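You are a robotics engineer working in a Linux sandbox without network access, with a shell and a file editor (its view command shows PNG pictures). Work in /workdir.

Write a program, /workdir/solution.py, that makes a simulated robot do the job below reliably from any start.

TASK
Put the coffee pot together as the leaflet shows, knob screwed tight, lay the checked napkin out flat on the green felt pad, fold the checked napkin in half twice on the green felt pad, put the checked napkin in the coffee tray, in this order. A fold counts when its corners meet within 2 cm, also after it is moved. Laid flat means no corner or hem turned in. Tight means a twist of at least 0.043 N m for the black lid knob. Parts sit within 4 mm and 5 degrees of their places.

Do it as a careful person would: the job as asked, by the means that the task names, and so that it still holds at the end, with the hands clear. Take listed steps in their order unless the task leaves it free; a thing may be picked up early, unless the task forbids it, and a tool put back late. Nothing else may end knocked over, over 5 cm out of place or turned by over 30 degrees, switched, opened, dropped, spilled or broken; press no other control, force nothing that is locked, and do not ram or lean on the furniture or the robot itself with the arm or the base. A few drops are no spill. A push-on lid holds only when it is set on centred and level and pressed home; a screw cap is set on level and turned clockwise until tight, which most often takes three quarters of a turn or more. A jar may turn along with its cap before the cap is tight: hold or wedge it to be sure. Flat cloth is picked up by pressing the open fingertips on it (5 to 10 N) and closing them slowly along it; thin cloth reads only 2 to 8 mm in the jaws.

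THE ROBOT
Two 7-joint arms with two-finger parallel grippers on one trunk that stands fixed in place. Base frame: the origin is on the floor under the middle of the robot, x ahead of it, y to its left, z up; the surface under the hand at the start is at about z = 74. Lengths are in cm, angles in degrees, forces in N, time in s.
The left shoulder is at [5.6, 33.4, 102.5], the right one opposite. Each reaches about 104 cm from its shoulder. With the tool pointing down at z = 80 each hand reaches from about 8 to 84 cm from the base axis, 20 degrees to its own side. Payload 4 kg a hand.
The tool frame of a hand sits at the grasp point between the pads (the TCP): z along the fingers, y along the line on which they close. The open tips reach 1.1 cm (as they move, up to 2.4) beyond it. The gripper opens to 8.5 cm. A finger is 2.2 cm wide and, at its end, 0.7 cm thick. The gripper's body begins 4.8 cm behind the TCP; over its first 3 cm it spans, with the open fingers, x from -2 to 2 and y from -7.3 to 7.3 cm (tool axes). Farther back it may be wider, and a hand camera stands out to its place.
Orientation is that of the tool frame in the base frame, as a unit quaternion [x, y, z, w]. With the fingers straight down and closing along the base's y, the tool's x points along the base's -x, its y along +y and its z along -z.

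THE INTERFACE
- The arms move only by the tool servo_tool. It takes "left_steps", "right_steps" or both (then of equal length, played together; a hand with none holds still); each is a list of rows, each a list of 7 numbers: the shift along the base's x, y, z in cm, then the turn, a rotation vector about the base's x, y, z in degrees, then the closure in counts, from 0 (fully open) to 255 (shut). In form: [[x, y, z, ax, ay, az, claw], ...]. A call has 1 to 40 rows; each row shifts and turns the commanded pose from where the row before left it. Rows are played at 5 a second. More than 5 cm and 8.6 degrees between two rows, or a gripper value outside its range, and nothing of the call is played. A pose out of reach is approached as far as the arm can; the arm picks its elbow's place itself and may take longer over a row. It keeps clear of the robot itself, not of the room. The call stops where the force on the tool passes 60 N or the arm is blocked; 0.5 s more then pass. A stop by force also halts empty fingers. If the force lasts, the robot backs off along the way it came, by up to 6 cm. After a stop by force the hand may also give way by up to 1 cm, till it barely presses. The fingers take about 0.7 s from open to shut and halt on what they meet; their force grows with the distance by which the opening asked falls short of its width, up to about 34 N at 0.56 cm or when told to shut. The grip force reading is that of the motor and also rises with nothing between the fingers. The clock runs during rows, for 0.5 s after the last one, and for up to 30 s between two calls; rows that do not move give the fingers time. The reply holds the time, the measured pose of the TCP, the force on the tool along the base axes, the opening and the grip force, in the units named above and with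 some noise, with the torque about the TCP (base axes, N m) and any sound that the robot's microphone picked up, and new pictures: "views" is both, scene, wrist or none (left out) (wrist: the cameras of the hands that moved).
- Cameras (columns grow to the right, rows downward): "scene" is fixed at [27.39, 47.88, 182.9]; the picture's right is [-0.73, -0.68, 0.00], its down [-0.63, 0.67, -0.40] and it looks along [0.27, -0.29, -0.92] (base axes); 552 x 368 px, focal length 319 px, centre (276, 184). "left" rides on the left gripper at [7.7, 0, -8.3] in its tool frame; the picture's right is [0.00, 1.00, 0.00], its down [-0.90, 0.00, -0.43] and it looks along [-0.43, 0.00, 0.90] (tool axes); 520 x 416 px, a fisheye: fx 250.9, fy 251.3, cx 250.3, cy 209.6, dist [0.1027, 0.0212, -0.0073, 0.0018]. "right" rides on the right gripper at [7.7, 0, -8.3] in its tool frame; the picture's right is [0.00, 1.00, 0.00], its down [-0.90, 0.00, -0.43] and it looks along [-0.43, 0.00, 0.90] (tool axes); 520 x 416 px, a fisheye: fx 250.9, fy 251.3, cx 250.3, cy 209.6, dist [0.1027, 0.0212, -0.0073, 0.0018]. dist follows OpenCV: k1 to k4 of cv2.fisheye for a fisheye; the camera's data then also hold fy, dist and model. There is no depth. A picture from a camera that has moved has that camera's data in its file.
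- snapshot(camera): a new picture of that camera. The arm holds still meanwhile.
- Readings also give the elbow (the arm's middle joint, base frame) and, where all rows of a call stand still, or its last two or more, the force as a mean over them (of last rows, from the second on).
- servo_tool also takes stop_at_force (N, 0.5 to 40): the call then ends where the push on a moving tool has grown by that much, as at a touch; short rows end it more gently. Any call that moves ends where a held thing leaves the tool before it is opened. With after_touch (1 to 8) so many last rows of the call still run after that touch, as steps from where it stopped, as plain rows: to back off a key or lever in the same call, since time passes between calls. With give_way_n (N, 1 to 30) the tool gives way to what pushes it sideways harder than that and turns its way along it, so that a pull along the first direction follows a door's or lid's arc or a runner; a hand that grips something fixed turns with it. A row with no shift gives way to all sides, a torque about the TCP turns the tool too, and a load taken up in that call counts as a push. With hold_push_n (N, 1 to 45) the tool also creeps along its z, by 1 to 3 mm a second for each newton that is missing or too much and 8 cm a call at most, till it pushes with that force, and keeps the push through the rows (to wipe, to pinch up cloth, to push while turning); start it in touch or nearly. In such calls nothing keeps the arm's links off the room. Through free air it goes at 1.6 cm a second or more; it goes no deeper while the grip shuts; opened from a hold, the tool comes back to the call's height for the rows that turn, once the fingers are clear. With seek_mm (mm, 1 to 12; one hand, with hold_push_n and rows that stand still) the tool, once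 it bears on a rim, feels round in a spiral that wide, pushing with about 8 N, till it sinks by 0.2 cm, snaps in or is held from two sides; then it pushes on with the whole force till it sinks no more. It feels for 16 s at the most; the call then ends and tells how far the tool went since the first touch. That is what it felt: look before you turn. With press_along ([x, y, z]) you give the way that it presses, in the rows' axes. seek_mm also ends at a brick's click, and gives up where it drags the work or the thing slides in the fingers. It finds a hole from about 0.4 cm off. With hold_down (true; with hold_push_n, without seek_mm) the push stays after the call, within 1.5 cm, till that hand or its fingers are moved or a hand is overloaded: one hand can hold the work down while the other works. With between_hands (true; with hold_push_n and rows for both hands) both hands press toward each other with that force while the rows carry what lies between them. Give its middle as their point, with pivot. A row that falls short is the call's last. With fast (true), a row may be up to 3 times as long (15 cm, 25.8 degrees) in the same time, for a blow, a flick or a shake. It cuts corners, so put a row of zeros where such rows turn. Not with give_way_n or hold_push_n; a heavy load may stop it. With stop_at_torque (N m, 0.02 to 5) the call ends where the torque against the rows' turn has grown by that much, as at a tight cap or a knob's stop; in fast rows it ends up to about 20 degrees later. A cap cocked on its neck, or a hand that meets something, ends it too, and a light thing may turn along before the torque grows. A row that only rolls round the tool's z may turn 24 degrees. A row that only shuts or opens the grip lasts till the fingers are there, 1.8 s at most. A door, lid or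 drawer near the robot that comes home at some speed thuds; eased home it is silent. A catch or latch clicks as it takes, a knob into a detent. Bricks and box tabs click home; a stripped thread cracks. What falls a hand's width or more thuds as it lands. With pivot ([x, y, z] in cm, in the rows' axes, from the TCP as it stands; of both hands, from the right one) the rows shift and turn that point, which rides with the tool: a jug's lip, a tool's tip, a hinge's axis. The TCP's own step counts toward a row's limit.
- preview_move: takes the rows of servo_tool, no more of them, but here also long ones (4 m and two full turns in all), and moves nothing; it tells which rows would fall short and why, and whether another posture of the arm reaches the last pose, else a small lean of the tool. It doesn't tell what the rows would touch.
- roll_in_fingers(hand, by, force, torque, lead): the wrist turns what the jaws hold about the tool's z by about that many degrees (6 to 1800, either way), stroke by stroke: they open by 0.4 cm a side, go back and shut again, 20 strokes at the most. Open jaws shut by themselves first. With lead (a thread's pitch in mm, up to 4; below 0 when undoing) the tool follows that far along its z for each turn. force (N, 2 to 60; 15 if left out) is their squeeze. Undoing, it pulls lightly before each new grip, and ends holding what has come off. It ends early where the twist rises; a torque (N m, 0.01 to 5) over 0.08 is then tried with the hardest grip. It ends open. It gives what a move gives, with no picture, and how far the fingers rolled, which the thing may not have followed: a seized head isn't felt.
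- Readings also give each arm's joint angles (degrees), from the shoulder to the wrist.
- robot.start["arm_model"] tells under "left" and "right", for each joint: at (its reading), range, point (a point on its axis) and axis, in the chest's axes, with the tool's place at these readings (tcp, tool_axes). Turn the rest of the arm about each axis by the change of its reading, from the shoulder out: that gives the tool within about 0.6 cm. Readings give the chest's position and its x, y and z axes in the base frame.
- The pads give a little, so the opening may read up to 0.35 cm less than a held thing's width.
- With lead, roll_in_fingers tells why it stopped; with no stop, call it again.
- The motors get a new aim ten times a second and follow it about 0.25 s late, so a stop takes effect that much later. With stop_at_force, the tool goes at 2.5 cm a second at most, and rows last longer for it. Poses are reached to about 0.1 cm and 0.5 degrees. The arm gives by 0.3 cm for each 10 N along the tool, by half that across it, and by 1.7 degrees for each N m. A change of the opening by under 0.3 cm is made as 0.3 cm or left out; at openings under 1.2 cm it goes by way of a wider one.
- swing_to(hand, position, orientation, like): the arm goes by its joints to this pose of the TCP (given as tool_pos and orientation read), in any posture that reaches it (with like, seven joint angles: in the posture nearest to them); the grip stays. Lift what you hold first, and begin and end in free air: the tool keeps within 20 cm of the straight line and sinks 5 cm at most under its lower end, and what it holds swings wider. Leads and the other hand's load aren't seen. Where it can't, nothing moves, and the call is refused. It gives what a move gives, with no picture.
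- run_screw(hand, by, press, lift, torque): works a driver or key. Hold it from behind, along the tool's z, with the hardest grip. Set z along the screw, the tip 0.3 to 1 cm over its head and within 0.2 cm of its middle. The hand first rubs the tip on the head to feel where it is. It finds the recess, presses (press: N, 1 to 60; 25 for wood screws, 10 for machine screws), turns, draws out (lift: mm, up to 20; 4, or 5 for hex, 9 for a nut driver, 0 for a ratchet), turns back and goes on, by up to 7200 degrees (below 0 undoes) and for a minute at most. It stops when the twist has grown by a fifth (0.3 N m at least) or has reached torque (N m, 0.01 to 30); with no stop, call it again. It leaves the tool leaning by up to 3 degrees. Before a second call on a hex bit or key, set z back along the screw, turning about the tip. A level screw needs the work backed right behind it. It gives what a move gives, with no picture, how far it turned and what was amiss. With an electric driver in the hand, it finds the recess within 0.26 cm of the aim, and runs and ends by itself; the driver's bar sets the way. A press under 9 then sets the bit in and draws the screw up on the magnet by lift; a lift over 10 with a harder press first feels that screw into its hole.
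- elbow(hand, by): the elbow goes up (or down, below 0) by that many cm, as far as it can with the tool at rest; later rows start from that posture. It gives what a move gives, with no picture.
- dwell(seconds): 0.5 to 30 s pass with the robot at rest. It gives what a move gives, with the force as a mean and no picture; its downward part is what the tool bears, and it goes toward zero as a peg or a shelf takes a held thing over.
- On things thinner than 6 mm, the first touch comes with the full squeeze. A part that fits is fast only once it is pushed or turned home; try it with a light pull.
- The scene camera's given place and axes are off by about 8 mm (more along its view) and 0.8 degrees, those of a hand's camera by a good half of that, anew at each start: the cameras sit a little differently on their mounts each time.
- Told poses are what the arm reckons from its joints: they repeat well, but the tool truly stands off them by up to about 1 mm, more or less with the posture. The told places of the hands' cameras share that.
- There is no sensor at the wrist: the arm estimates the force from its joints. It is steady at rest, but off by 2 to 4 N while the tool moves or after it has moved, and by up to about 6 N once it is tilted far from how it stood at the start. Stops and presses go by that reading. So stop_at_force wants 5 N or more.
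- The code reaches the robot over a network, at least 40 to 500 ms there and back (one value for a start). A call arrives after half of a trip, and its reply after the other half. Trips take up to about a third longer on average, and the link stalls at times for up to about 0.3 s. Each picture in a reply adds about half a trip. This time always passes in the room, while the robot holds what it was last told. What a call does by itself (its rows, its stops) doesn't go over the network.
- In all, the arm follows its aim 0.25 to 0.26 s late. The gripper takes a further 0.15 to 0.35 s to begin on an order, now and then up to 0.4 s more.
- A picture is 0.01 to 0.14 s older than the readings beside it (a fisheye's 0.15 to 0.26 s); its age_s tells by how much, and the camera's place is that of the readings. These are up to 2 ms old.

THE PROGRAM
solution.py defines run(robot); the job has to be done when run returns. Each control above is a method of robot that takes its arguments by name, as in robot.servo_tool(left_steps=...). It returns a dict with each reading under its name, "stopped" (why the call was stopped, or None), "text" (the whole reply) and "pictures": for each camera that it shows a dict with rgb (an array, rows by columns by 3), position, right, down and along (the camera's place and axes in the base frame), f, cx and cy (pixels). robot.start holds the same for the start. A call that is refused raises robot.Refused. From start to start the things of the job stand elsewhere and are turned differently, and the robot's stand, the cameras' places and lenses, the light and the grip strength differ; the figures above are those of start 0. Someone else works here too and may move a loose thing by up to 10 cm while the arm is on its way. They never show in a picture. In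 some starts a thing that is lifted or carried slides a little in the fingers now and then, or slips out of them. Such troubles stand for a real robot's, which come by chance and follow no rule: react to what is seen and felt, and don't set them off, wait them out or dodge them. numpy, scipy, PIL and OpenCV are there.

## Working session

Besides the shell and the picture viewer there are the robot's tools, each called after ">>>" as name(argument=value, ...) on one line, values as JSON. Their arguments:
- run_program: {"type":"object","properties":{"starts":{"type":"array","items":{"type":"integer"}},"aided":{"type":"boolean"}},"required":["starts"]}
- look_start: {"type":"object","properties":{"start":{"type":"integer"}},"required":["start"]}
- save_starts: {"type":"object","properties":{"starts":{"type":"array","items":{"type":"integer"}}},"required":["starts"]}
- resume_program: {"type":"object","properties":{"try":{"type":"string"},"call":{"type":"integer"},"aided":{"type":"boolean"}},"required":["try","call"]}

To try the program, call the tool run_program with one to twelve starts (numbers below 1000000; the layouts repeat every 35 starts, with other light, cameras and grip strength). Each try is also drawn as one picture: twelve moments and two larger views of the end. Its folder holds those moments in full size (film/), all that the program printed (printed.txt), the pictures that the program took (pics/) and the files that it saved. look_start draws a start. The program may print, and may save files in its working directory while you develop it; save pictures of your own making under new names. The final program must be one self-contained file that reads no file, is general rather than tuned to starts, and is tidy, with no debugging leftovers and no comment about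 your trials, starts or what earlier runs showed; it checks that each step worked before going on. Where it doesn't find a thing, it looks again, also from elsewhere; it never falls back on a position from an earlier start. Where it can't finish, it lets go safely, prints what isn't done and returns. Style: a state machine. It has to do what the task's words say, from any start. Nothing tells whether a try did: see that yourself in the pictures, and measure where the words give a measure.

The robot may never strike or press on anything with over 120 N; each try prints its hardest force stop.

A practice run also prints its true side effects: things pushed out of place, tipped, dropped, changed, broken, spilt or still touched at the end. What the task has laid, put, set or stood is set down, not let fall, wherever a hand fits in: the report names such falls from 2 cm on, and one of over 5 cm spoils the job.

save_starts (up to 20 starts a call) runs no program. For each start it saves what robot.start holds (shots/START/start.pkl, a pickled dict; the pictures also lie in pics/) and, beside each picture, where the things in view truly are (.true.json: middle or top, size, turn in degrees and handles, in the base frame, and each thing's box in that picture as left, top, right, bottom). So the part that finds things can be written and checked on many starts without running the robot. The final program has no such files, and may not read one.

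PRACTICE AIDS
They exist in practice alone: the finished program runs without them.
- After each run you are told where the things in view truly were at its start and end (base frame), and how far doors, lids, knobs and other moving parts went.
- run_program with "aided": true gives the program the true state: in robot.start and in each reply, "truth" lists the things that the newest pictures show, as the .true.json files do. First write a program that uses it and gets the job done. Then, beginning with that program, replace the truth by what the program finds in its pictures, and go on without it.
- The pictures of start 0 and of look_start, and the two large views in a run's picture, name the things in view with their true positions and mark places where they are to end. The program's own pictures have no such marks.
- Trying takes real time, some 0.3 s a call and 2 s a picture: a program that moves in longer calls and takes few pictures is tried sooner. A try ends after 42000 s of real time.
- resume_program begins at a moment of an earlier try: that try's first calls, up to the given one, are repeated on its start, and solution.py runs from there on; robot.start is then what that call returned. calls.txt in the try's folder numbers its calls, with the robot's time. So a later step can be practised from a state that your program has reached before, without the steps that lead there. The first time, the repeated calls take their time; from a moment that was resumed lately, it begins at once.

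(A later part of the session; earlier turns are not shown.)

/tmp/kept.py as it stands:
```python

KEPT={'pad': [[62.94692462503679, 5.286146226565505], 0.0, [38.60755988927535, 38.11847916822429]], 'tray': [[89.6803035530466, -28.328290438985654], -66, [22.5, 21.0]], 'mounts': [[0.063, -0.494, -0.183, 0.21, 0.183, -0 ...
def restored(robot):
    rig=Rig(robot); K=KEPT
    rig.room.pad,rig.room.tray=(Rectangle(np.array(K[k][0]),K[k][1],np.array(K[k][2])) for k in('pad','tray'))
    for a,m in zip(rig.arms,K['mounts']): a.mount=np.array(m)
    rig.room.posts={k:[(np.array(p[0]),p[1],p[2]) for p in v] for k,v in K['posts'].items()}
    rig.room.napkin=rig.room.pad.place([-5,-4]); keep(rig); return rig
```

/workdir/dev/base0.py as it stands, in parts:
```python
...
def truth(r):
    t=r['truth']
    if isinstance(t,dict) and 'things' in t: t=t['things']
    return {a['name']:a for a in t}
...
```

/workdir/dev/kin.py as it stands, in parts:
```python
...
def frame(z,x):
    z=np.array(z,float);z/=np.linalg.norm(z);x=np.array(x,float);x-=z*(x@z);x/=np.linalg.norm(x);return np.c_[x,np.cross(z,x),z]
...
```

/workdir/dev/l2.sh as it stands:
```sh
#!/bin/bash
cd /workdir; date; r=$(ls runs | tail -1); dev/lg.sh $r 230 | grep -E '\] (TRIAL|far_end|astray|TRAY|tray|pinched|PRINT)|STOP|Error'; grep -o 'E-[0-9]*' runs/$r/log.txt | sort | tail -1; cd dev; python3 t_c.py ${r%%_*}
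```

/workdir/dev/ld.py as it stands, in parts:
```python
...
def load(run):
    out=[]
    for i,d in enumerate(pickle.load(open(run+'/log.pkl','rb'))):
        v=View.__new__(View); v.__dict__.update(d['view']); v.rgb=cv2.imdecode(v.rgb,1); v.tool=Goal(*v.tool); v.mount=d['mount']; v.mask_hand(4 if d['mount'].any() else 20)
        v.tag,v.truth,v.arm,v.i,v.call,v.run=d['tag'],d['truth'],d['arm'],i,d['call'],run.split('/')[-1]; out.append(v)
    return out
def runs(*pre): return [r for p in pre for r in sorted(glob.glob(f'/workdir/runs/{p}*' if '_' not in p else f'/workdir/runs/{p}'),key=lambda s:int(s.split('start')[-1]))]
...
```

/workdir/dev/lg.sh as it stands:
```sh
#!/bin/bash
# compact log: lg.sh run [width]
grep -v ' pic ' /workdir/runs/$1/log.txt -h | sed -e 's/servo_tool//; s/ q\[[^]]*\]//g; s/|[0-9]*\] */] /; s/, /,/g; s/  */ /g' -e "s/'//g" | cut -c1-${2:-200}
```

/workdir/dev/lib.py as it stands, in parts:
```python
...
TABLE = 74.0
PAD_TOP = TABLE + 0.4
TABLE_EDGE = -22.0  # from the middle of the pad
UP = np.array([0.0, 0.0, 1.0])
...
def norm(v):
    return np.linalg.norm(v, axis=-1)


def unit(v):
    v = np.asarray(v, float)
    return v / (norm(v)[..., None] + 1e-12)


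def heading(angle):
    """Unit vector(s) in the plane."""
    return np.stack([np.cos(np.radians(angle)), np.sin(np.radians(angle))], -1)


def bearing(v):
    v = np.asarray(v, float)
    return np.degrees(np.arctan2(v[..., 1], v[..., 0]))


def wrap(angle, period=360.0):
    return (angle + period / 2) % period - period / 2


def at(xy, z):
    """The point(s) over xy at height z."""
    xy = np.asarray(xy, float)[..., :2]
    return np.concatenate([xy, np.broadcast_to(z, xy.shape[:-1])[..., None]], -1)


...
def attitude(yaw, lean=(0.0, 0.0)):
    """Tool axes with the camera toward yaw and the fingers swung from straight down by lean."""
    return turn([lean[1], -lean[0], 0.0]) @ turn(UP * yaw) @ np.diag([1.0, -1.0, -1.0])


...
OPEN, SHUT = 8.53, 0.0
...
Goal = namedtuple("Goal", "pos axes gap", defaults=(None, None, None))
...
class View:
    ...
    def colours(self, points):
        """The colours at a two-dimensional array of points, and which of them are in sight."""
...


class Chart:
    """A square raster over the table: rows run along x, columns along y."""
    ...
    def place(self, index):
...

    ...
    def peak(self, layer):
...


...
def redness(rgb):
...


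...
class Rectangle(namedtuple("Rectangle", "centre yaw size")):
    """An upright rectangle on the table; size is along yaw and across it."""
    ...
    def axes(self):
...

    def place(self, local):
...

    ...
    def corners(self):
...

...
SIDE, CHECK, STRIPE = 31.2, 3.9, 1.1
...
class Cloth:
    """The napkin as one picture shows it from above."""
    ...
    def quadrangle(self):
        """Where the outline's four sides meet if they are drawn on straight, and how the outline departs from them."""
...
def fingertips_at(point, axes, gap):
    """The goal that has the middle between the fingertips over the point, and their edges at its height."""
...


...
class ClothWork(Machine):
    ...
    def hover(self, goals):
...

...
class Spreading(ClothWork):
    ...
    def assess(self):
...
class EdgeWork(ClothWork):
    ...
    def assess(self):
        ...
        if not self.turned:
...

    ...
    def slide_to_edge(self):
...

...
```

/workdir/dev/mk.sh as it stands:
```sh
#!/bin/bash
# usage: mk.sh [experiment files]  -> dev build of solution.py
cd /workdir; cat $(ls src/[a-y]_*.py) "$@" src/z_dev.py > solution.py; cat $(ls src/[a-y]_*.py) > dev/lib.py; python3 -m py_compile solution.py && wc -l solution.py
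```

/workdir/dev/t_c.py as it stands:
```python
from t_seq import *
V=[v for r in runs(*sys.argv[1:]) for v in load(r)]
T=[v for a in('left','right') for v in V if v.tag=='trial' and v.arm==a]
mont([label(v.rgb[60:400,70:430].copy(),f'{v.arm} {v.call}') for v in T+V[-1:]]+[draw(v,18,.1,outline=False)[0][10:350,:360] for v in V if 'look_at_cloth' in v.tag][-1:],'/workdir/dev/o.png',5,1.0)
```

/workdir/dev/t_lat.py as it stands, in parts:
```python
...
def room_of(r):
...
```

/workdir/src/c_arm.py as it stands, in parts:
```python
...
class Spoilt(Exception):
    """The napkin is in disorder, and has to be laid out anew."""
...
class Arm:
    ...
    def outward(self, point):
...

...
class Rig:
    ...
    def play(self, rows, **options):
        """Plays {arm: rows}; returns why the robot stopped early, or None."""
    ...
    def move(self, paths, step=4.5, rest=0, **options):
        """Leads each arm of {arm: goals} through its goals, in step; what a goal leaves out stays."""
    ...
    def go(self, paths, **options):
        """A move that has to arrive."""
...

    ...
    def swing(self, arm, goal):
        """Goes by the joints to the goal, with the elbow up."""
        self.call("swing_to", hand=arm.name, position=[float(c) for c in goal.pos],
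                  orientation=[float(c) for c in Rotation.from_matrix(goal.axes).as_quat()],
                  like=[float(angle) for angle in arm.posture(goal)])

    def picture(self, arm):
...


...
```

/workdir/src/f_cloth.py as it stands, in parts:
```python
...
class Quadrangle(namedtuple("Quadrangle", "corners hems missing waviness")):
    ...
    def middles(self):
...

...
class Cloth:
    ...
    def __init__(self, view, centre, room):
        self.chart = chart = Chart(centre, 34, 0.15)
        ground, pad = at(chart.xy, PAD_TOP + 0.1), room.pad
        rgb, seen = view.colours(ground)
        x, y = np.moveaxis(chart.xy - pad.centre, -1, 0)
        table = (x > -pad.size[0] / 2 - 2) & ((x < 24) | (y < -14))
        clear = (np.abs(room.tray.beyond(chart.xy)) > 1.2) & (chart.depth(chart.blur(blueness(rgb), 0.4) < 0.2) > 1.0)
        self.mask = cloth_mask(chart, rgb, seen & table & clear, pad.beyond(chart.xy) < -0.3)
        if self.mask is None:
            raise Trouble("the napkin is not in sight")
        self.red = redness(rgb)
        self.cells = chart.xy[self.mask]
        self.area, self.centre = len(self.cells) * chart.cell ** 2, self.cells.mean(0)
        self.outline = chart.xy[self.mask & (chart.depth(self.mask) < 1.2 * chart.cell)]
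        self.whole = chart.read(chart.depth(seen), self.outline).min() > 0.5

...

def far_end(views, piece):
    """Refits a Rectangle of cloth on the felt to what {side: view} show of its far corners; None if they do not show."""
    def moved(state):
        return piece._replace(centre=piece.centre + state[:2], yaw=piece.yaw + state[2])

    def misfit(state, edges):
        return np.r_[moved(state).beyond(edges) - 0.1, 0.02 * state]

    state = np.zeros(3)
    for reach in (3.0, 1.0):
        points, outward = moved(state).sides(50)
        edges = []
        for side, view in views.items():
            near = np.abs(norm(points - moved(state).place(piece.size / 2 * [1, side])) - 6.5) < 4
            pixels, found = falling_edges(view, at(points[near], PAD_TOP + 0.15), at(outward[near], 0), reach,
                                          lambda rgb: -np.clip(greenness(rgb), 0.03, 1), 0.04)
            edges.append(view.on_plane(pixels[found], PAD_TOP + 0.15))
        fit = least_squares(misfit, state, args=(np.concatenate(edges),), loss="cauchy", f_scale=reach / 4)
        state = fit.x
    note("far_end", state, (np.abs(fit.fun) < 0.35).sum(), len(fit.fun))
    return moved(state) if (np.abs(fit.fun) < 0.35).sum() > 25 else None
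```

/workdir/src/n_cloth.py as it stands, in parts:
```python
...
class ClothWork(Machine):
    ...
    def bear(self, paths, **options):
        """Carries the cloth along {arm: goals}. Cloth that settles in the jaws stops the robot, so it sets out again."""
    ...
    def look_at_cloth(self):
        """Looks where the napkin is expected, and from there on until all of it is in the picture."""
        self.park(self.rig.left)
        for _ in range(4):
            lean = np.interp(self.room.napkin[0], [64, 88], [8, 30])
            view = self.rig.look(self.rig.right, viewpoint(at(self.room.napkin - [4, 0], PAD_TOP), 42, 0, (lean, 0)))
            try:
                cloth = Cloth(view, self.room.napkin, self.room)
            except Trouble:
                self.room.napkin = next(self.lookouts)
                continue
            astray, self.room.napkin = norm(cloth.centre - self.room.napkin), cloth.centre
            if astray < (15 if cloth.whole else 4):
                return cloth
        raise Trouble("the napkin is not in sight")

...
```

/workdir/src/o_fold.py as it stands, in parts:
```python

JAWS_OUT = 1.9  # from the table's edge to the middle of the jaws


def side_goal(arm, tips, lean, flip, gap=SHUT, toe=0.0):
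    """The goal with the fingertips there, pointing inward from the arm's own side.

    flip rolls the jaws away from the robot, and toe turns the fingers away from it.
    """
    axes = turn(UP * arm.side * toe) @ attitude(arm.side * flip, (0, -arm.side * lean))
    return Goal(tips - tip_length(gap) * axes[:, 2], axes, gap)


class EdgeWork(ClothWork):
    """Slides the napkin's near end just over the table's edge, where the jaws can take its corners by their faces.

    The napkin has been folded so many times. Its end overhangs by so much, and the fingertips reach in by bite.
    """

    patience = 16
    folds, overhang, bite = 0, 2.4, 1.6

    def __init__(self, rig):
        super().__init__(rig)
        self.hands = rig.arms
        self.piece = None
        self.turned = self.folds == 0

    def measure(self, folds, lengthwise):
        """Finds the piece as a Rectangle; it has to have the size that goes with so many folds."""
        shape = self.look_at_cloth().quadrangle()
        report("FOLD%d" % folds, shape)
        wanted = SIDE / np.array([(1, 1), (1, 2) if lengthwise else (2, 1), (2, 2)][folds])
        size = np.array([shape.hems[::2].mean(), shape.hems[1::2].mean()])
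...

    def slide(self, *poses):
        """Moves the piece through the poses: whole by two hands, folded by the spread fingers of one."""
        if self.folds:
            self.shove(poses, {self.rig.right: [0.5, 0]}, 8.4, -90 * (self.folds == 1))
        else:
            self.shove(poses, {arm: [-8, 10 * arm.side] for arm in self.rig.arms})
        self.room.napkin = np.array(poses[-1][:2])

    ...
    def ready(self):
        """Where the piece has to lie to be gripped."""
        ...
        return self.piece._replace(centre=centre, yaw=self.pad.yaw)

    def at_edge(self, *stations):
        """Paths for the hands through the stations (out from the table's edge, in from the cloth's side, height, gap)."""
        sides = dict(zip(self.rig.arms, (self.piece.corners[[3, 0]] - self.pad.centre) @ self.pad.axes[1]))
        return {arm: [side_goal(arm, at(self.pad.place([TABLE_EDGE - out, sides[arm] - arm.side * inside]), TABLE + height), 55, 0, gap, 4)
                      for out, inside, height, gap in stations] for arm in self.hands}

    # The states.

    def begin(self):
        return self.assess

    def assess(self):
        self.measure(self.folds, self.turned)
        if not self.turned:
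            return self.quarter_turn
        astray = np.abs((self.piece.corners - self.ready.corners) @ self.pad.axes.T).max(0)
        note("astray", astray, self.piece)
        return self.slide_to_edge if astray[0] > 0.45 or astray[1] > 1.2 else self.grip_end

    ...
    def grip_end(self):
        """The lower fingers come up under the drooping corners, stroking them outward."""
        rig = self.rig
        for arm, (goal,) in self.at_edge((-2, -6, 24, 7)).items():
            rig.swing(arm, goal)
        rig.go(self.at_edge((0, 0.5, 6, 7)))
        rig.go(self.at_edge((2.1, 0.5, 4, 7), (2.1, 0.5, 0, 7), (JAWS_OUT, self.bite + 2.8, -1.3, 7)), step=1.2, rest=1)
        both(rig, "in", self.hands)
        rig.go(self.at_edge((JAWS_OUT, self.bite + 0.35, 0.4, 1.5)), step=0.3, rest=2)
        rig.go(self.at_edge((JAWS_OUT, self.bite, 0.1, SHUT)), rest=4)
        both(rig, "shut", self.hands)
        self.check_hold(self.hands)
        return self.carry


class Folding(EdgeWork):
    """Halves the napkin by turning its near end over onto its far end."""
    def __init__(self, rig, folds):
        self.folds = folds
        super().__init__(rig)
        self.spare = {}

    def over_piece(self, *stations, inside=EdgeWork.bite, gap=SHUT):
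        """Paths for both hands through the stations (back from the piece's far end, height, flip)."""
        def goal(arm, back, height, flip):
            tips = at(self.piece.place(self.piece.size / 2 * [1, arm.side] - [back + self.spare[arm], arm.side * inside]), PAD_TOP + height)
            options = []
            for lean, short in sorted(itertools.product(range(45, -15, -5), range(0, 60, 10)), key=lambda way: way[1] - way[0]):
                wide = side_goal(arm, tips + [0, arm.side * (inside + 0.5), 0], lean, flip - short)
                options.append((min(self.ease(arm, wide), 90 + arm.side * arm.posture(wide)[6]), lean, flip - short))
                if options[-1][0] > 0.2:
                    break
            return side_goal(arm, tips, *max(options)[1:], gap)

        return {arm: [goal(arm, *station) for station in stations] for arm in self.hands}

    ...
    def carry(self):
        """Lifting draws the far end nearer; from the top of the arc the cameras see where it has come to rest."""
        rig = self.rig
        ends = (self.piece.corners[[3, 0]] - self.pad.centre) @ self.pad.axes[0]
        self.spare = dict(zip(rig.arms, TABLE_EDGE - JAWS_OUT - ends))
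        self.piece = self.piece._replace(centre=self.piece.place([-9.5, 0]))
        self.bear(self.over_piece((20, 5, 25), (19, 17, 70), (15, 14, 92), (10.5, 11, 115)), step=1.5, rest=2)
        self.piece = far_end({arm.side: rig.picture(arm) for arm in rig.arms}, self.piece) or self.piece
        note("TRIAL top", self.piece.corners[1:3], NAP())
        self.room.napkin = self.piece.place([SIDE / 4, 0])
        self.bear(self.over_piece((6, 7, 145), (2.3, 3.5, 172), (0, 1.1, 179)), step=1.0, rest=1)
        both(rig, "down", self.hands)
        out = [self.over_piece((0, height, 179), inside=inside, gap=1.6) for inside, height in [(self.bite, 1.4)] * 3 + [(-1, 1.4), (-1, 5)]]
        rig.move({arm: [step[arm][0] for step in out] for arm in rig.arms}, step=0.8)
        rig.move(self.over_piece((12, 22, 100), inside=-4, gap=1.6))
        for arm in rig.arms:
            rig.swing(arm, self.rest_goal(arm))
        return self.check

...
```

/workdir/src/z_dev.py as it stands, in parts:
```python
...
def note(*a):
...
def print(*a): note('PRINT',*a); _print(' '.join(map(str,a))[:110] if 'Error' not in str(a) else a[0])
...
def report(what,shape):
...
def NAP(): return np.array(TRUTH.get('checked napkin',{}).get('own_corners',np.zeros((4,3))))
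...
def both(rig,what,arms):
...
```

```bash
cd /workdir/dev; cat > t_lat2.py <<'E'
from t_lat import *
def phase(view, frame, height):
    local = Chart((0, 0), CHECK, 0.15).xy
    rgb, seen = view.colours(at(frame.place(local), PAD_TOP + height))
    w = seen*np.cos(np.pi/2*local/CHECK).prod(-1)
    red = redness(rgb); red=red-np.average(red,weights=w)
    s=np.einsum('ij,ijk',red*w,np.exp(2j*np.pi*local/CHECK))
    return np.angle(s)/2/np.pi*CHECK
def nap(v): return np.array(v.truth['checked napkin']['own_corners'])
for r in runs(*sys.argv[1:]):
    V=load(r); room=room_of(r)
    ks=[i for i,v in enumerate(V) if v.tag.startswith('<dictcomp>') or v.tag.startswith('carry')][::2]
    for f,k in enumerate(ks):
        before,shut,top=V[k-5],V[k-1],V[k:k+2]
        T0,T1,T2=nap(before),nap(shut),nap(top[0])
        q=Cloth(before,T0.mean(0)[:2]+[0,7*f],room).quadrangle()
        for j,(side,n,fa) in enumerate(((1,3,2),(-1,0,1))):
            far=q.corners[fa]; yaw=bearing(far-q.corners[n]); near=far-SIDE*heading(yaw)
            F=Rectangle(far,yaw,None); h=.12*(f+1)
            wf=F._replace(centre=F.place([-4.4,-4.4*side])); wn=F._replace(centre=F.place([-4.4-4*CHECK,-4.4*side]))
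            p0=phase(before,wf,h); dn=wrap(phase(before,wn,h)-p0,CHECK)
            d=wrap(phase(top[j],wf._replace(centre=wf.centre-[8.5,0]),h)-p0,CHECK)@F.axes
            tn=norm(T0[:,:2]-near)<5; tf=norm(T0[:,:2]-far)<5
            if tf.any(): print(r[-7:],f,'%2d'%side,'far err',T0[tf].mean(0)-at(far,74.5),'near err',T0[tn,1].mean().round(2)-near[1].round(2),'shut',T1[tn,:2].mean(0)-near,'dn',dn,'disp',d,'err',d-((T2-T0)[tf,:2].mean(0)+[8.5,0]))
            else: print(r[-7:],f,'%2d'%side,' '*70,'dn',dn,'disp',d)
E
python3 t_lat2.py 066 | sed -E 's/(\.[0-9]{2})[0-9]+/\1/g'
```

```text
_start8 0  1 far err [-0.35 -0.33  0.6 ] near err -0.26 shut [-0.05 -0.57] dn [-0.24 -0.08] disp [0.23 0.42] err [0.03 0.02]
_start8 0 -1 far err [-0.5   0.62  1.3 ] near err 0.71 shut [-0.    1.02] dn [-0.28  0.15] disp [0.51 0.81] err [0.11 0.01]
_start8 1  1                                                                        dn [-0.05 -0.22] disp [-0.32  0.36]
_start8 1 -1 far err [-0.51  0.31  0.45] near err 0.22 shut [-0.01  0.57] dn [-0.09  0.03] disp [-0.32  0.62] err [0.28 0.27]
_start9 0  1 far err [-0.01 -0.66  0.9 ] near err -0.08 shut [-0.31 -0.49] dn [-0.22  0.04] disp [ 0.42 -1.01] err [0.12 0.49]
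_start9 0 -1 far err [-0.22  0.46  0.  ] near err 0.46 shut [-0.32  1.07] dn [-0.24  0.04] disp [-0.66 -0.94] err [0.14 0.16]
start10 0  1 far err [ 0.04 -0.35  1.  ] near err -0.42 shut [ 2.54 -0.63] dn [-0.27 -0.15] disp [-0.12 -0.16] err [-0.12 -0.06]
start10 0 -1 far err [-0.9   1.09  1.7 ] near err 0.10 shut [-0.4   0.51] dn [-0.3  -0.12] disp [0.29 0.04] err [-0.01 -0.26]
start10 1  1                                                                        dn [ 0.01 -0.13] disp [ 0.27 -0.96]
start10 1 -1 far err [-0.81  0.9   1.15] near err 0.15 shut [-0.06  0.35] dn [-0.02  0.05] disp [ 0.31 -0.81] err [ 0.11 -0.11]
start11 0  1 far err [-0.19 -0.62  0.7 ] near err 0.39 shut [-0.29 -0.01] dn [-0.19 -0.19] disp [-0.26 -0.69] err [ 0.04 -0.19]
start11 0 -1 far err [-0.56  0.23  0.  ] near err 0.44 shut [-0.26  0.84] dn [-0.24  0.01] disp [-0.58 -0.33] err [ 0.02 -0.13]
start11 1  1                                                                        dn [ 0.05 -0.05] disp [ 0.74 -0.55]
start11 1 -1 far err [-0.69  0.21  0.6 ] near err 0.52 shut [-0.39  0.68] dn [-0.15 -0.19] disp [ 0.4  -0.32] err [0.1  0.23]
start12 0  1 far err [-0.55  0.14  0.2 ] near err -0.28 shut [-0.55 -0.59] dn [-0.23 -0.08] disp [-0.44  0.17] err [0.06 0.07]
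start12 0 -1 far err [-0.11  0.75  0.6 ] near err -0.06 shut [-0.21  0.54] dn [-0.28  0.05] disp [0.07 0.24] err [-0.13 -0.36]
start14 0  1 far err [-0.5  -0.68  0.4 ] near err -0.42 shut [-0.2  -0.73] dn [-0.26  0.03] disp [ 0.22 -0.24] err [0.02 0.06]
start14 0 -1 far err [-0.53  0.81  1.6 ] near err -0.08 shut [-0.14  0.32] dn [-0.24 -0.1 ] disp [0.01 0.06] err [-0.29  0.16]
start14 1  1                                                                        dn [0.05 0.22] disp [-0.11 -1.54]
start14 1 -1 far err [-0.46  0.82  0.1 ] near err 0.17 shut [-0.01  0.52] dn [0.01 0.12] disp [-0.92 -0.83] err [-0.17  0.32]
start17 0  1 far err [-0.05 -0.25  0.  ] near err -0.53 shut [-0.05 -0.54] dn [-0.26 -0.07] disp [-1.04  0.95] err [-0.24  0.25]
start17 0 -1 far err [-0.17  0.72  0.2 ] near err 0.75 shut [0.03 0.86] dn [-0.31  0.04] disp [-0.3  1. ] err [0. 0.]
start17 1  1                                                                        dn [-0.14 -0.13] disp [-0.01  0.7 ]
start17 1 -1 far err [-0.7   0.14  0.45] near err 0.91 shut [-0.15  1.21] dn [-0.21  0.13] disp [-0.17  0.54] err [-0.02  0.24]
start18 0  1 far err [-0.66 -0.76  1.3 ] near err -0.41 shut [ 1.84 -1.52] dn [-0.37 -0.04] disp [0.07 0.09] err [-0.03  0.39]
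start18 0 -1 far err [-1.11  0.83  1.8 ] near err 0.41 shut [0.89 2.21] dn [-0.34  0.14] disp [-0.88  0.16] err [-0.08  0.16]
start18 1  1                                                                        dn [-0.26 -0.48] disp [-0.19  1.09]
start18 1 -1 far err [-1.67  1.42  0.8 ] near err 2.53 shut [0.31 2.98] dn [-0.21  0.29] disp [-0.8   1.06] err [0.05 0.16]
start19 0  1 far err [-0.1 -1.1  1. ] near err 0.16 shut [-0.01 -0.23] dn [-0.34 -0.13] disp [-0.34 -1.24] err [-0.14 -0.14]
start19 0 -1 far err [-0.84  0.44  0.9 ] near err 0.64 shut [-0.45  0.64] dn [-0.37  0.08] disp [-0.29 -0.83] err [ 0.01 -0.33]
start19 1  1                                                                        dn [-0.17 -0.29] disp [ 0.28 -0.32]
start19 1 -1 far err [-0.83 -0.17  0.65] near err 0.51 shut [-0.13  0.82] dn [-0.2  0. ] disp [ 0.5  -0.27] err [0.35 0.08]
```

```bash
cd /workdir; cp -r src dev/src_bak3; cat dev/res.sh dev/xr.py 2>/dev/null | cut -c1-250; cat > dev/e1.py <<'E'
import sys; sys.path.insert(0,'/workdir/dev'); from ed import *
cut('f_cloth.py','def far_end(',None,'''def drift(before, after, place, expected):
    """How far the cloth around a place has moved between two views, by its pattern and its hems."""
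    reach, cell = 4.0, 0.1
    patch, field = (redness(view.colours(at(Chart(middle, half, cell).xy, place[2]))[0])
                    for view, middle, half in ((before, place, 5.0), (after, place[:2] + expected, 5.0 + reach)))
    white, red = np.percentile(patch[25:-25, 25:-25], [25, 90])
    match = cv2.matchTemplate(*(np.float32(np.clip(layer, 1.5 * white - 0.5 * red, red)) for layer in (field, patch)), cv2.TM_CCOEFF_NORMED)
    shift, likeness = Chart(expected, reach, cell).peak(match)
    note("drift", shift, likeness)
    return shift if likeness > 0.4 else expected
''')
E
python3 dev/e1.py; dev/mk.sh; cd dev; cat > t_lat3.py <<'E'
from t_lat import *
import builtins; N=[]; builtins.note=lambda *a:N.append(a)
def nap(v): return np.array(v.truth['checked napkin']['own_corners'])
E=[]
for r in runs(*sys.argv[1:]):
    V=load(r); room=room_of(r)
    ks=[i for i,v in enumerate(V) if v.tag.startswith('<dictcomp>') or v.tag.startswith('carry')][::2]
    for f,k in enumerate(ks):
        before,shut,top=V[k-5],V[k-1],V[k:k+2]
        T0,T1,T2=nap(before),nap(shut),nap(top[0])
        q=Cloth(before,T0.mean(0)[:2]+[0,7*f],room).quadrangle(); s=''
        for j,(side,n,fa) in enumerate(((1,3,2),(-1,0,1))):
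            far=q.corners[fa]
            d=drift(before,top[j],at(far-[4,4*side],PAD_TOP+.12*(f+1)),np.array([-8.5,0]))
            tf=norm(T0[:,:2]-far)<5
            s+=' | %s %.2f '%(d+[8.5,0],N[-1][2])
            if tf.any(): E.append(d-(T2-T0)[tf,:2].mean(0)); s+='err %s'%E[-1]
        print(r[-7:],f,s)
print(np.mean(E,0),np.std(E,0))
E
python3 t_lat3.py 066
```

```text
#!/bin/bash
# res.sh RUN file... : dev build for resume_program from RUN
r=$1; shift
{ echo; echo -n "KEPT="; grep -h KEEP /workdir/runs/$r/log.txt | tail -1 | sed 's/.*KEEP //'; cat <<'P'
def restored(robot):
    rig=Rig(robot); K=KEPT
    rig.room.pad,rig.room.tray=(Rectangle(np.array(K[k][0]),K[k][1],np.array(K[k][2])) for k in('pad','tray'))
    for a,m in zip(rig.arms,K['mounts']): a.mount=np.array(m)
    rig.room.posts={k:[(np.array(p[0]),p[1],p[2]) for p in v] for k,v in K['posts'].items()}
    rig.room.napkin=rig.room.pad.place([-5,-4]); keep(rig); return rig
P
} > /tmp/kept.py; /workdir/dev/mk.sh /tmp/kept.py "$@"


def rfold(M,s,tail=-13,a=1.2,g=3.6,b=1.6,width=SIDE):
    rig=M.rig; L,R=rig.arms; X=np.array([1.,0]); pad=M.pad
    C={L:s.corners[3],R:s.corners[0]}; left=unit(C[L]-C[R]); u=heading(bearing(left)-90)
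    nips={arm:Nip(c+(a+g/2)*u-arm.side*b*left,bearing(u),g,tilts=(0,)) for arm,c in C.items()}
    half=norm(nips[L].place-nips[R].place)/2-0.1; edge=-pad.size[0]/2-TABLE_MARGIN; swing=turn(-bearing(u)*UP)
    y0=np.clip((C[L]+C[R])[1]/2-pad.centre[1],-(36-width)/2,(36-width)/2); free=SIDE-a-g
    def station(arm,goal,x,z,roll=0): return fingertips_at(at(pad.centre+[x,y0+arm.side*half],PAD_TOP+z),turn([0,roll,0])@swing@goal.axes,SHUT)
    def sequel(arm,goal):
        return [fingertips_at(at(nips[arm].place+g/2*u,PAD_TOP+8),goal.axes,SHUT)]+[station(arm,goal,*p) for p in((edge+4,free+3),(edge-4,free+3),(edge-4,14),(edge+12,9),(tail+free-4.5,8,-15),(tail+SIDE/2,free-SIDE/2-.5),(tail+9,6,25),(tail+5,1,30))]
    plan=M.plan_pinch(nips,sequel) or M.plan_pinch({k:n._replace(tilts=(0,8,-8)) for k,n in nips.items()},sequel); G=plan.pinches
    note('PLAN',plan.merit,[(x.name,np.r_[yaw_and_lean(q.axes)].round()) for x,q in G.items()])
    M.hover(G); rig.move({arm:[x._replace(pos=x.pos+UP),x] for arm,x in G.items()})
    slide(M,{L:0,R:0},7,{L:u,R:u}); both(rig,'shut')
    M.bear({x:p[:4] for x,p in plan.paths.items()},step=2.5,rest=3)
    M.bear({x:p[4:-2] for x,p in plan.paths.items()},step=2,rest=2); both(rig,'top')
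    def aim():
        c=NAP(); t=c[np.argsort(c[:,0]+3*(c[:,2]-74))[:4 if width<20 and 0 else 2]][:,:2]
        if width<20: return aim2(c)
        t=t[np.argsort(-t[:,1])]; return t.mean(0),unit(t[0]-t[1])
    def aim2(c):
        t=c[np.argsort(c[:,0])[:2],:2].mean(0); side=np.sign(t[1]-pad.centre[1]-y0); return t-side*(half+.1+b)*np.array([0,1.]),np.array([0,1.])
    def there(back,z,roll):
        w=heading(bearing(lf)-90); return {arm:fingertips_at(at(mid+(back-arm.gap/2)*w+arm.side*half*lf,PAD_TOP+z),turn(bearing(w)*UP)@turn([0,roll,0])@swing@G[arm].axes,SHUT) for arm in G}
    def go(*st,**k): P=[there(*q) for q in st]; M.bear({arm:[p[arm] for p in P] for arm in G},**k)
    mid,lf=aim(); go((a+g+3.5,6,25),(a+g,a+1.5,30),step=1.5,rest=2); both(rig,'over')
    mid,lf=aim(); up=.2 if width>20 else .45
    go((a+g-.5,a+.8,30),(a+g,up+.2,30),(a+g,up,0),step=1,rest=1); both(rig,'down')
    w=heading(bearing(lf)-90); slide(M,{L:g+.3,R:g+.3},6,{L:w,R:w}); both(rig,'open')
    rig.move({arm:[Goal(arm.pos+7*UP)] for arm in G},step=1.5)
def spin(M,s,to):
    rig=M.rig; R=rig.right
    poses=np.linspace([*s.centre,s.yaw],[*to,-90],6)
    path=[fingertips_at(at(p[:2],PAD_TOP+.3),attitude(p[2]+20*0),8.4) for p in poses]
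    M.hover({R:path[0]}); rig.move({R:[Goal(path[0].pos+UP),path[0]]})
    rows=[[0,0,-.001,0,0,0,counts(8.4)]]*3+rows_between(R,path[0],path[-1],22)
    rig.play({R:rows},hold_push_n=4); rig.move({R:[Goal(R.pos+5*UP)]})
1891 solution.py
_start8 0  | [0.3 0.4] 0.95 err [0.1 0. ] | [0.5 0.7] 0.91 err [ 0.1 -0.1]
_start8 1  | [-0.3  0.4] 0.95  | [-0.3  0.5] 0.91 err [0.3  0.15]
_start9 0  | [ 0.3 -1. ] 0.84 err [0.  0.5] | [-0.6 -0.8] 0.64 err [0.2 0.3]
start10 0  | [-0.1 -0.2] 0.75 err [-0.1 -0.1] | [0.3 0. ] 0.86 err [-0.  -0.3]
start10 1  | [ 0.3 -0.7] 0.84  | [-3.6 -1. ] 0.79 err [-3.8 -0.3]
start11 0  | [-0.3 -0.6] 0.81 err [-0.  -0.1] | [-0.5 -0.2] 0.92 err [ 0.1 -0. ]
start11 1  | [ 0.6 -0.6] 0.83  | [ 0.5 -0.3] 0.93 err [0.2  0.25]
start12 0  | [-0.4  0.1] 0.96 err [ 0.1 -0. ] | [0.  0.2] 0.89 err [-0.2 -0.4]
start14 0  | [ 0.4 -0.2] 0.75 err [0.2 0.1] | [0. 0.] 0.90 err [-0.3  0.1]
start14 1  | [-0.4 -1.3] 0.69  | [-0.9 -0.9] 0.96 err [-0.15  0.25]
start17 0  | [-1.1  0.9] 0.97 err [-0.3  0.2] | [-0.4  0.9] 0.91 err [-0.1 -0.1]
start17 1  | [0.1 0.7] 0.93  | [-0.1  0.5] 0.96 err [0.05 0.2 ]
start18 0  | [0.1 0.1] 0.88 err [0.  0.4] | [-0.9  0.2] 0.93 err [-0.1  0.2]
start18 1  | [-0.2  1.1] 0.74  | [-0.9  1. ] 0.94 err [-0.05  0.1 ]
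start19 0  | [-0.5 -1.2] 0.88 err [-0.3 -0.1] | [-0.3 -0.8] 0.94 err [ 0.  -0.3]
start19 1  | [ 0.3 -0.3] 0.79  | [ 0.6 -0.3] 0.94 err [0.45 0.05]
[-0.14  0.04] [0.77 0.22]
```

```bash
cd /workdir; cat > dev/e1.py <<'E'
import sys; sys.path.insert(0,'/workdir/dev'); from ed import *
sub('f_cloth.py','reach, cell = 4.0, 0.1','reach, cell = 2.6, 0.1')
sub('n_cloth.py','''                cloth = Cloth(view, self.room.napkin, self.room)
''','''                cloth = Cloth(view, self.room.napkin, self.room)
''')
sub('f_cloth.py','''        self.chart = chart = Chart(centre, 34, 0.15)
''','''        self.view = view
        self.chart = chart = Chart(centre, 34, 0.15)
''')
sub('c_arm.py','''        """Goes by the joints to the goal, with the elbow up."""
''','''        """Goes by the joints to the goal, with the elbow up and the upper arm leaning forward."""
        posture = np.add(arm.posture(goal), [-30 * arm.side, 20, -20 * arm.side, 0, 0, 0, 0])
''','like=[float(angle) for angle in arm.posture(goal)]','like=[float(angle) for angle in posture]')
cut('o_fold.py','JAWS_OUT = 1.9','def side_goal','''JAWS_OUT = 1.4  # from the table's edge to the middle of the jaws


''')
cut('o_fold.py','    folds, overhang, bite = 0, 2.4','    def slide(','''    folds, overhang, bite = 0, 1.9, 1.6

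    def __init__(self, rig):
        super().__init__(rig)
        self.hands = rig.arms
        self.cloth = self.shape = self.piece = None
        self.turned = self.folds == 0

    def measure(self, folds, lengthwise):
        """Finds the piece as a Rectangle on its near end; it has to have the size that goes with so many folds."""
        self.cloth = self.look_at_cloth()
        self.shape = shape = self.cloth.quadrangle()
        report("FOLD%d" % folds, shape)
        wanted = SIDE / np.array([(1, 1), (1, 2) if lengthwise else (2, 1), (2, 2)][folds])
        size = np.array([shape.hems[::2].mean(), shape.hems[1::2].mean()])
        if (shape.middles[3] - self.pad.centre) @ self.pad.axes[0] < TABLE_EDGE + 2.5 and abs(size[0] - wanted[0]) < 7:
            size[0] = wanted[0]
        if np.abs(size - wanted).max() > 1.3 or shape.waviness > 2:
            raise Spoilt("the napkin does not lie as it should after %d folds" % folds)
        right, left = shape.corners[[1, 2]] + size[0] * unit(shape.corners[[0, 3]] - shape.corners[[1, 2]])
        yaw = float(wrap(bearing(left - right) - 90))
        self.piece = Rectangle((left + right + size[0] * heading(yaw)) / 2, yaw, np.array([size[0], norm(left - right)]))

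''')
cut('o_fold.py','    def at_edge','    # The states.','''    def at_edge(self, *stations):
        """Paths that take the lower fingertips through the stations.

        A station is: out from the table's edge, in from the cloth's side, height, gap and toe.
        """
        def goal(arm, side, out, inside, height, gap, toe):
            lower = side_goal(arm, at(self.pad.place([TABLE_EDGE - out, side - arm.side * inside]), TABLE + height), 55, 0, gap, toe)
            return lower._replace(pos=lower.pos + arm.side * gap / 2 * lower.axes[:, 1])

        sides = dict(zip(self.rig.arms, (self.piece.corners[[3, 0]] - self.pad.centre) @ self.pad.axes[1]))
        return {arm: [goal(arm, sides[arm], *station) for station in stations] for arm in self.hands}

''')
sub('o_fold.py','np.abs((self.piece.corners - self.ready.corners) @','np.abs((self.piece.corners - self.ready.corners)[[0, 3]] @','astray[0] > 0.45','astray[0] > 0.35')
cut('o_fold.py','        """The lower fingers come up under','        both(rig, "shut"','''        """The lower fingers come up the table's face under the drooping corners, and stroke them outward."""
        rig = self.rig
        for arm, (goal,) in self.at_edge((-2, -8, 21, 8, 4)).items():
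            rig.swing(arm, goal)
        rig.go(self.at_edge((0, -1.8, 3, 8, 4)))
        rig.go(self.at_edge((1.9, -1.8, 1, 8, 8), (1.7, -1.8, -2.6, 8, 10), (1.3, 3.6, -5.1, 8, 10)), step=1.2, rest=1)
        both(rig, "in", self.hands)
        rig.go(self.at_edge((1.3, 3.3, -3.9, 8, 10), (1.9, self.bite + 0.9, -2.2, 8, 6), (1.9, self.bite + 0.5, -0.6, 6, 3),
                            (JAWS_OUT, self.bite, 0.2, 1.5, 0)), step=0.3, rest=2)
        both(rig, "up", self.hands)
        rig.go(self.at_edge((JAWS_OUT, self.bite, 0.2, SHUT, 0)), rest=4)
''')
cut('o_fold.py','        self.spare = {}','    def over_piece','\n')
sub('o_fold.py','super().__init__(rig)\n\n\n    def over','super().__init__(rig)\n\n    def over') if 0 else None
sub('o_fold.py','''        super().__init__(rig)

    def over_piece''','''        super().__init__(rig)
        self.spare = {}

    def lay_out(self, left, right):
        """Takes note of where the far corners are. The loose corners of a folded piece, on the right, matter most."""
        yaw = float(bearing(left - right) - 90)
        middle = right + self.piece.size[1] / 2 * unit(left - right) if self.folds else (left + right) / 2
        self.piece = self.piece._replace(centre=middle - self.piece.size[0] / 2 * heading(yaw), yaw=yaw)

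    def over_piece''')
cut('o_fold.py','        self.spare = dict(zip(','        note("TRIAL top"','''        self.spare = dict(zip(rig.arms, TABLE_EDGE - JAWS_OUT - ends + (0.2, 0.9)[self.folds]))
        far, expected = dict(zip(rig.arms, self.shape.corners[[2, 1]])), -8.5 * self.piece.axes[0]
        self.lay_out(*(corner + expected - [1, 0] for corner in far.values()))
        self.bear(self.over_piece((20, 5, 25), (19, 17, 70), (15, 14, 92), (10.5, 11, 115)), step=1.5, rest=2)
        self.lay_out(*(corner + drift(self.cloth.view, rig.picture(arm), at(corner - [4, 4 * arm.side], PAD_TOP + 0.12 * (self.folds + 1)), expected)
                       for arm, corner in far.items()))
''')
E
python3 dev/e1.py; cat > dev/x1.py <<'E'

def run(robot):
    rig=restored(robot); EdgeWork.patience=5
    F=Folding(rig,0); F.recover=lambda:None
    if F.run() and F.visits['check'] and TWO: F=Folding(rig,1); F.recover=lambda:None; F.run()
TWO=0
E
dev/res.sh 066_start13 dev/x1.py; for s in 13 15 10 18 19; do grep -B1 -m1 'STATE fold' runs/066_start$s/log.txt | head -1 | cut -c1-20;  grep -B3 -m1 'STATE fold' runs/066_start$s/log.txt | grep -o '#[0-9]* pic'; done
```

```text
1925 solution.py
[348|727] CLOTH area
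#109 pic
[333|681] CLOTH area
#118 pic
[194|382] CLOTH area
#64 pic
[446|864] CLOTH area
#141 pic
[356|656] CLOTH area
#130 pic
```

>>> resume_program(try="066_start13", call=109, aided=true)

```text
start 13: the program ran to its end; ended at 420 s after 30 calls; force stops 0; side effects: checked napkin is still touched; picture: runs/067_start13/film.png
truly, at the start (base frame, cm): blue enamel pot middle [63.7, 44.4, 80.0], turned -17.0 degrees; filter chamber middle [73.7, 63.9, 78.0], turned 22.0 degrees; coffee tamper middle [54.6, 68.2, 76.7], turned -154.0 degrees; water sieve middle [44.7, 54.9, 74.9], turned -95.0 degrees; enamel lid middle [43.6, 42.0, 75.5], turned 95.0 degrees; black lid knob middle [55.3, 58.0, 75.1], turned 154.0 degrees; checked napkin middle [51.6, -18.9, 75.7], its own corners [[46.5, -10.7, 74.1], [41.6, -17.0, 75.5], [56.3, -21.3, 74.1], [54.8, -14.6, 74.1]], 24% lying open; green felt pad top [58.0, 15.3, 74.4], turned -90.0 degrees; coffee tray top [74.3, -21.2, 74.5], turned -93.0 degrees
truly, at the end (base frame, cm): blue enamel pot middle [63.7, 44.4, 80.0], turned -17.0 degrees; filter chamber middle [73.7, 63.9, 78.0], turned 22.0 degrees; coffee tamper middle [54.6, 68.2, 76.7], turned -154.0 degrees; water sieve middle [44.7, 54.9, 74.9], turned -95.0 degrees; enamel lid middle [43.6, 42.0, 75.5], turned 95.0 degrees; black lid knob middle [55.3, 58.0, 75.1], turned 154.0 degrees; checked napkin middle [49.3, 13.0, 74.3], its own corners [[64.7, -2.5, 74.5], [64.9, 28.6, 74.5], [35.5, 28.1, 72.0], [34.2, -2.1, 74.3]], 96% lying open; green felt pad top [58.0, 15.3, 74.4], turned -90.0 degrees; coffee tray top [74.3, -21.2, 74.5], turned -93.0 degrees; coffee tray middle [74.3, -21.2, 75.5], turned -93.0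 degrees
grip_end: the fingers do not hold the cloth
```

```bash
cd /workdir; sed -i 's/far_end|astray/drift|astray|FOLD/' dev/l2.sh; dev/l2.sh | cut -c1-190
```

```text
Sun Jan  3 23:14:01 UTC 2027
[351] FOLD0 gaps 43.56 hems [31. 31.02 31.17 31.56] miss [0.71 0.53 0.64 0.6 ] 0.60 [[71.7 -2.3 74.5] [72.6 28.5 74.5] [41.2 28.6 74.5] [41.4 -1.9 74.5]]
[351] astray [7.32 0.61] Rectangle(centre=array([56.82352317,13.05785006]),yaw=-0.4505245624710028,size=array([31.08774751,31.56283016]))
[372] FOLD0 gaps 43.37 hems [28.32 30.74 28.58 32.16] miss [1.22 0.51 0.47 0.46] 0.49 [[65.3 -2.4 74.5] [65.4 28.5 74.5] [35.6 28. 72.4] [34.8 -2.2 73.2]]
[372] astray [0.62 0.23] Rectangle(centre=array([49.98082909,12.58716745]),yaw=0.8314774571907151,size=array([31.2 ,32.26848716]))
[391] FOLD0 gaps 43.30 hems [28.3 30.78 28.31 31.99] miss [1.03 0.52 0.39 0.47] 0.49 [[64.9 -2.5 74.5] [65.3 28.4 74.5] [35.5 28.1 72.4] [34.6 -2.1 73.1]]
[391] astray [0.3 0.09] Rectangle(centre=array([49.75964047,12.6490306 ]),yaw=0.5158415820370408,size=array([31.2 ,32.0812959]))
[407] TRIAL in [8.13,8.13] [[64.9 -2.5 74.5] [65.3 28.4 74.5] [35.5 28.1 72.4] [34.6 -2.1 73.1]]
[415] TRIAL up [1.51,1.43] [[64.9 -2.4 74.5] [65.1 28.5 74.5] [35.9 28.4 72.4] [34.2 -2.3 74.6]]
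[418] TRIAL shut [0.0,0.16] [[64.7 -2.5 74.5] [64.9 28.6 74.5] [35.5 28.1 72. ] [34.2 -2.1 74.3]]
[418] PRINT grip_end: the fingers do not hold the cloth
E-29
```

View /workdir/dev/o.png

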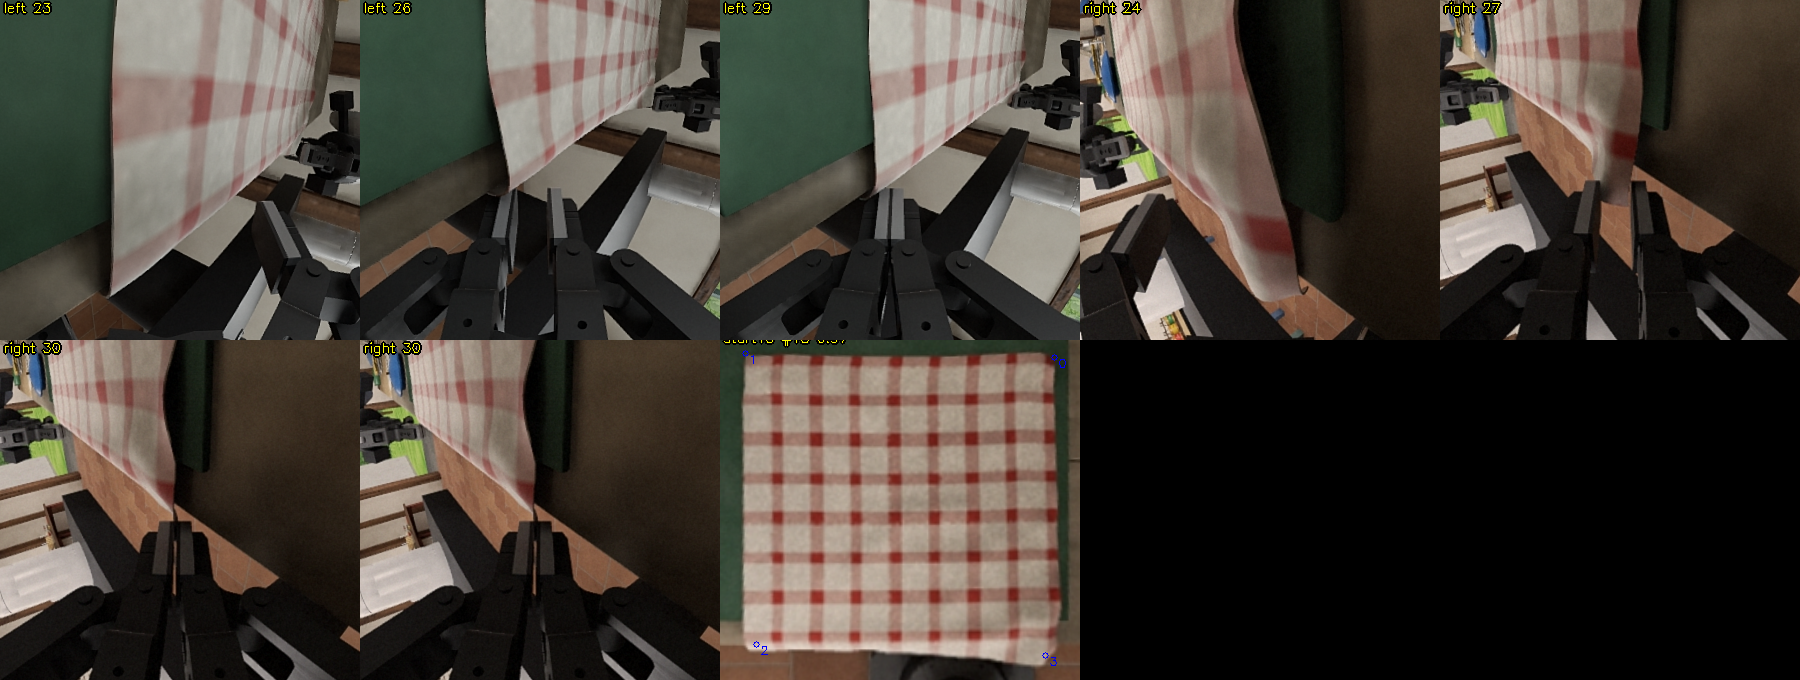

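```bash
cd /workdir; cat > dev/q.sh <<'E'
#!/bin/bash
# q.sh RUN pattern nlines : moves with joint angles
grep -A$3 -m1 "$2" /workdir/runs/$1/log.txt | grep -v ' pic ' | grep '|[lr] ' | sed -E 's/^[^#]*//; s/ T[-0-9.]* g/ g/g; s/, /,/g; s/servo_tool *//' | cut -c1-220
E
chmod +x dev/q.sh; dev/q.sh 067_start13 'STATE grip_end' 20
```

```text
#19 swing_to  |l [38.04,35.26,99.04] F[2.4,-1.3,0.8] g8.53 q[-69,33,-38,109,-29,75,42] E55  
#20 swing_to  |r [37.97,-10.34,99.03] F[0.9,2.7,-0.9] g8.53 q[21,19,32,129,-70,73,54] E-29  
#21 |l [36.08,29.02,81.0] F[2.6,-1.4,3.1] g8.13 q[-61,56,-34,123,-29,40,56] E64 |r [35.95,-4.09,81.02] F[1.7,1.7,0.5] g8.13 q[24,51,22,138,-104,73,92] E-20  
#22 |l [34.91,23.84,72.93] F[1.1,-0.6,3.0] g8.13 q[-64,76,-39,131,-34,13,66] E70 |r [34.84,1.33,72.9] F[2.7,0.8,-1.5] g8.13 q[32,67,14,137,-128,79,102] E-13  
#25 |l [34.61,28.48,76.26] F[1.3,-3.2,4.8] g1.51 q[-59,64,-31,122,-25,37,60] E65 |r [34.43,-3.5,76.18] F[1.7,0.7,-1.6] g1.43 q[24,60,20,136,-106,76,100] E-19  
#28 |l [34.55,28.87,75.57] F[1.3,-2.7,3.5] g0.0 q[-59,64,-31,121,-25,37,61] E66 |r [34.52,-3.89,75.59] F[1.4,-0.1,-0.5] g0.16 q[23,61,20,135,-105,76,100] E-19  
```

```bash
cd /workdir; cat > dev/x2.py <<'E'

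def run(robot):
    rig=restored(robot); F=Folding(rig,0); F.overhang=-.5; F.assess(); F.slide_to_edge(); F.assess()
    P={arm: fingertips_at(at(F.piece.place([-8,10*arm.side]), PAD_TOP + 0.25), attitude(0), SHUT) for arm in rig.arms}
    F.hover(P); rig.move({arm: [Goal(p.pos + UP), p] for arm, p in P.items()})
    for k in range(13):
        rig.play({a:[[0,0,-.001,0,0,0,255.]]*(k==0)*3+[[-.3,0,0,0,0,0,255.]] for a in rig.arms},hold_push_n=4); rig.picture(rig.left); note('TRIAL',k,NAP())
E
dev/res.sh 066_start13 dev/x2.py
```

```text
1926 solution.py
```

>>> resume_program(try="066_start13", call=109, aided=true)

```text
start 13: the program ran to its end; ended at 405 s after 39 calls; force stops 0; side effects: checked napkin is still touched; picture: runs/068_start13/film.png
truly, at the start (base frame, cm): blue enamel pot middle [63.7, 44.4, 80.0], turned -17.0 degrees; filter chamber middle [73.7, 63.9, 78.0], turned 22.0 degrees; coffee tamper middle [54.6, 68.2, 76.7], turned -154.0 degrees; water sieve middle [44.7, 54.9, 74.9], turned -95.0 degrees; enamel lid middle [43.6, 42.0, 75.5], turned 95.0 degrees; black lid knob middle [55.3, 58.0, 75.1], turned 154.0 degrees; checked napkin middle [51.6, -18.9, 75.7], its own corners [[46.5, -10.7, 74.1], [41.6, -17.0, 75.5], [56.3, -21.3, 74.1], [54.8, -14.6, 74.1]], 24% lying open; green felt pad top [58.0, 15.3, 74.4], turned -90.0 degrees; coffee tray top [74.3, -21.2, 74.5], turned -93.0 degrees
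truly, at the end (base frame, cm): blue enamel pot middle [63.7, 44.4, 80.0], turned -17.0 degrees; filter chamber middle [73.7, 63.9, 78.0], turned 22.0 degrees; coffee tamper middle [54.6, 68.2, 76.7], turned -154.0 degrees; water sieve middle [44.7, 54.9, 74.9], turned -95.0 degrees; enamel lid middle [43.6, 42.0, 75.5], turned 95.0 degrees; black lid knob middle [55.3, 58.0, 75.1], turned 154.0 degrees; checked napkin middle [48.6, 12.9, 74.2], its own corners [[63.8, -2.5, 74.5], [64.1, 28.4, 74.5], [35.9, 28.1, 71.4], [35.2, -2.2, 71.2]], 92% lying open; green felt pad top [58.0, 15.3, 74.4], turned -90.0 degrees; coffee tray top [74.3, -21.2, 74.5], turned -93.0 degrees; coffee tray middle [74.3, -21.2, 75.5], turned -93.0 degrees
```

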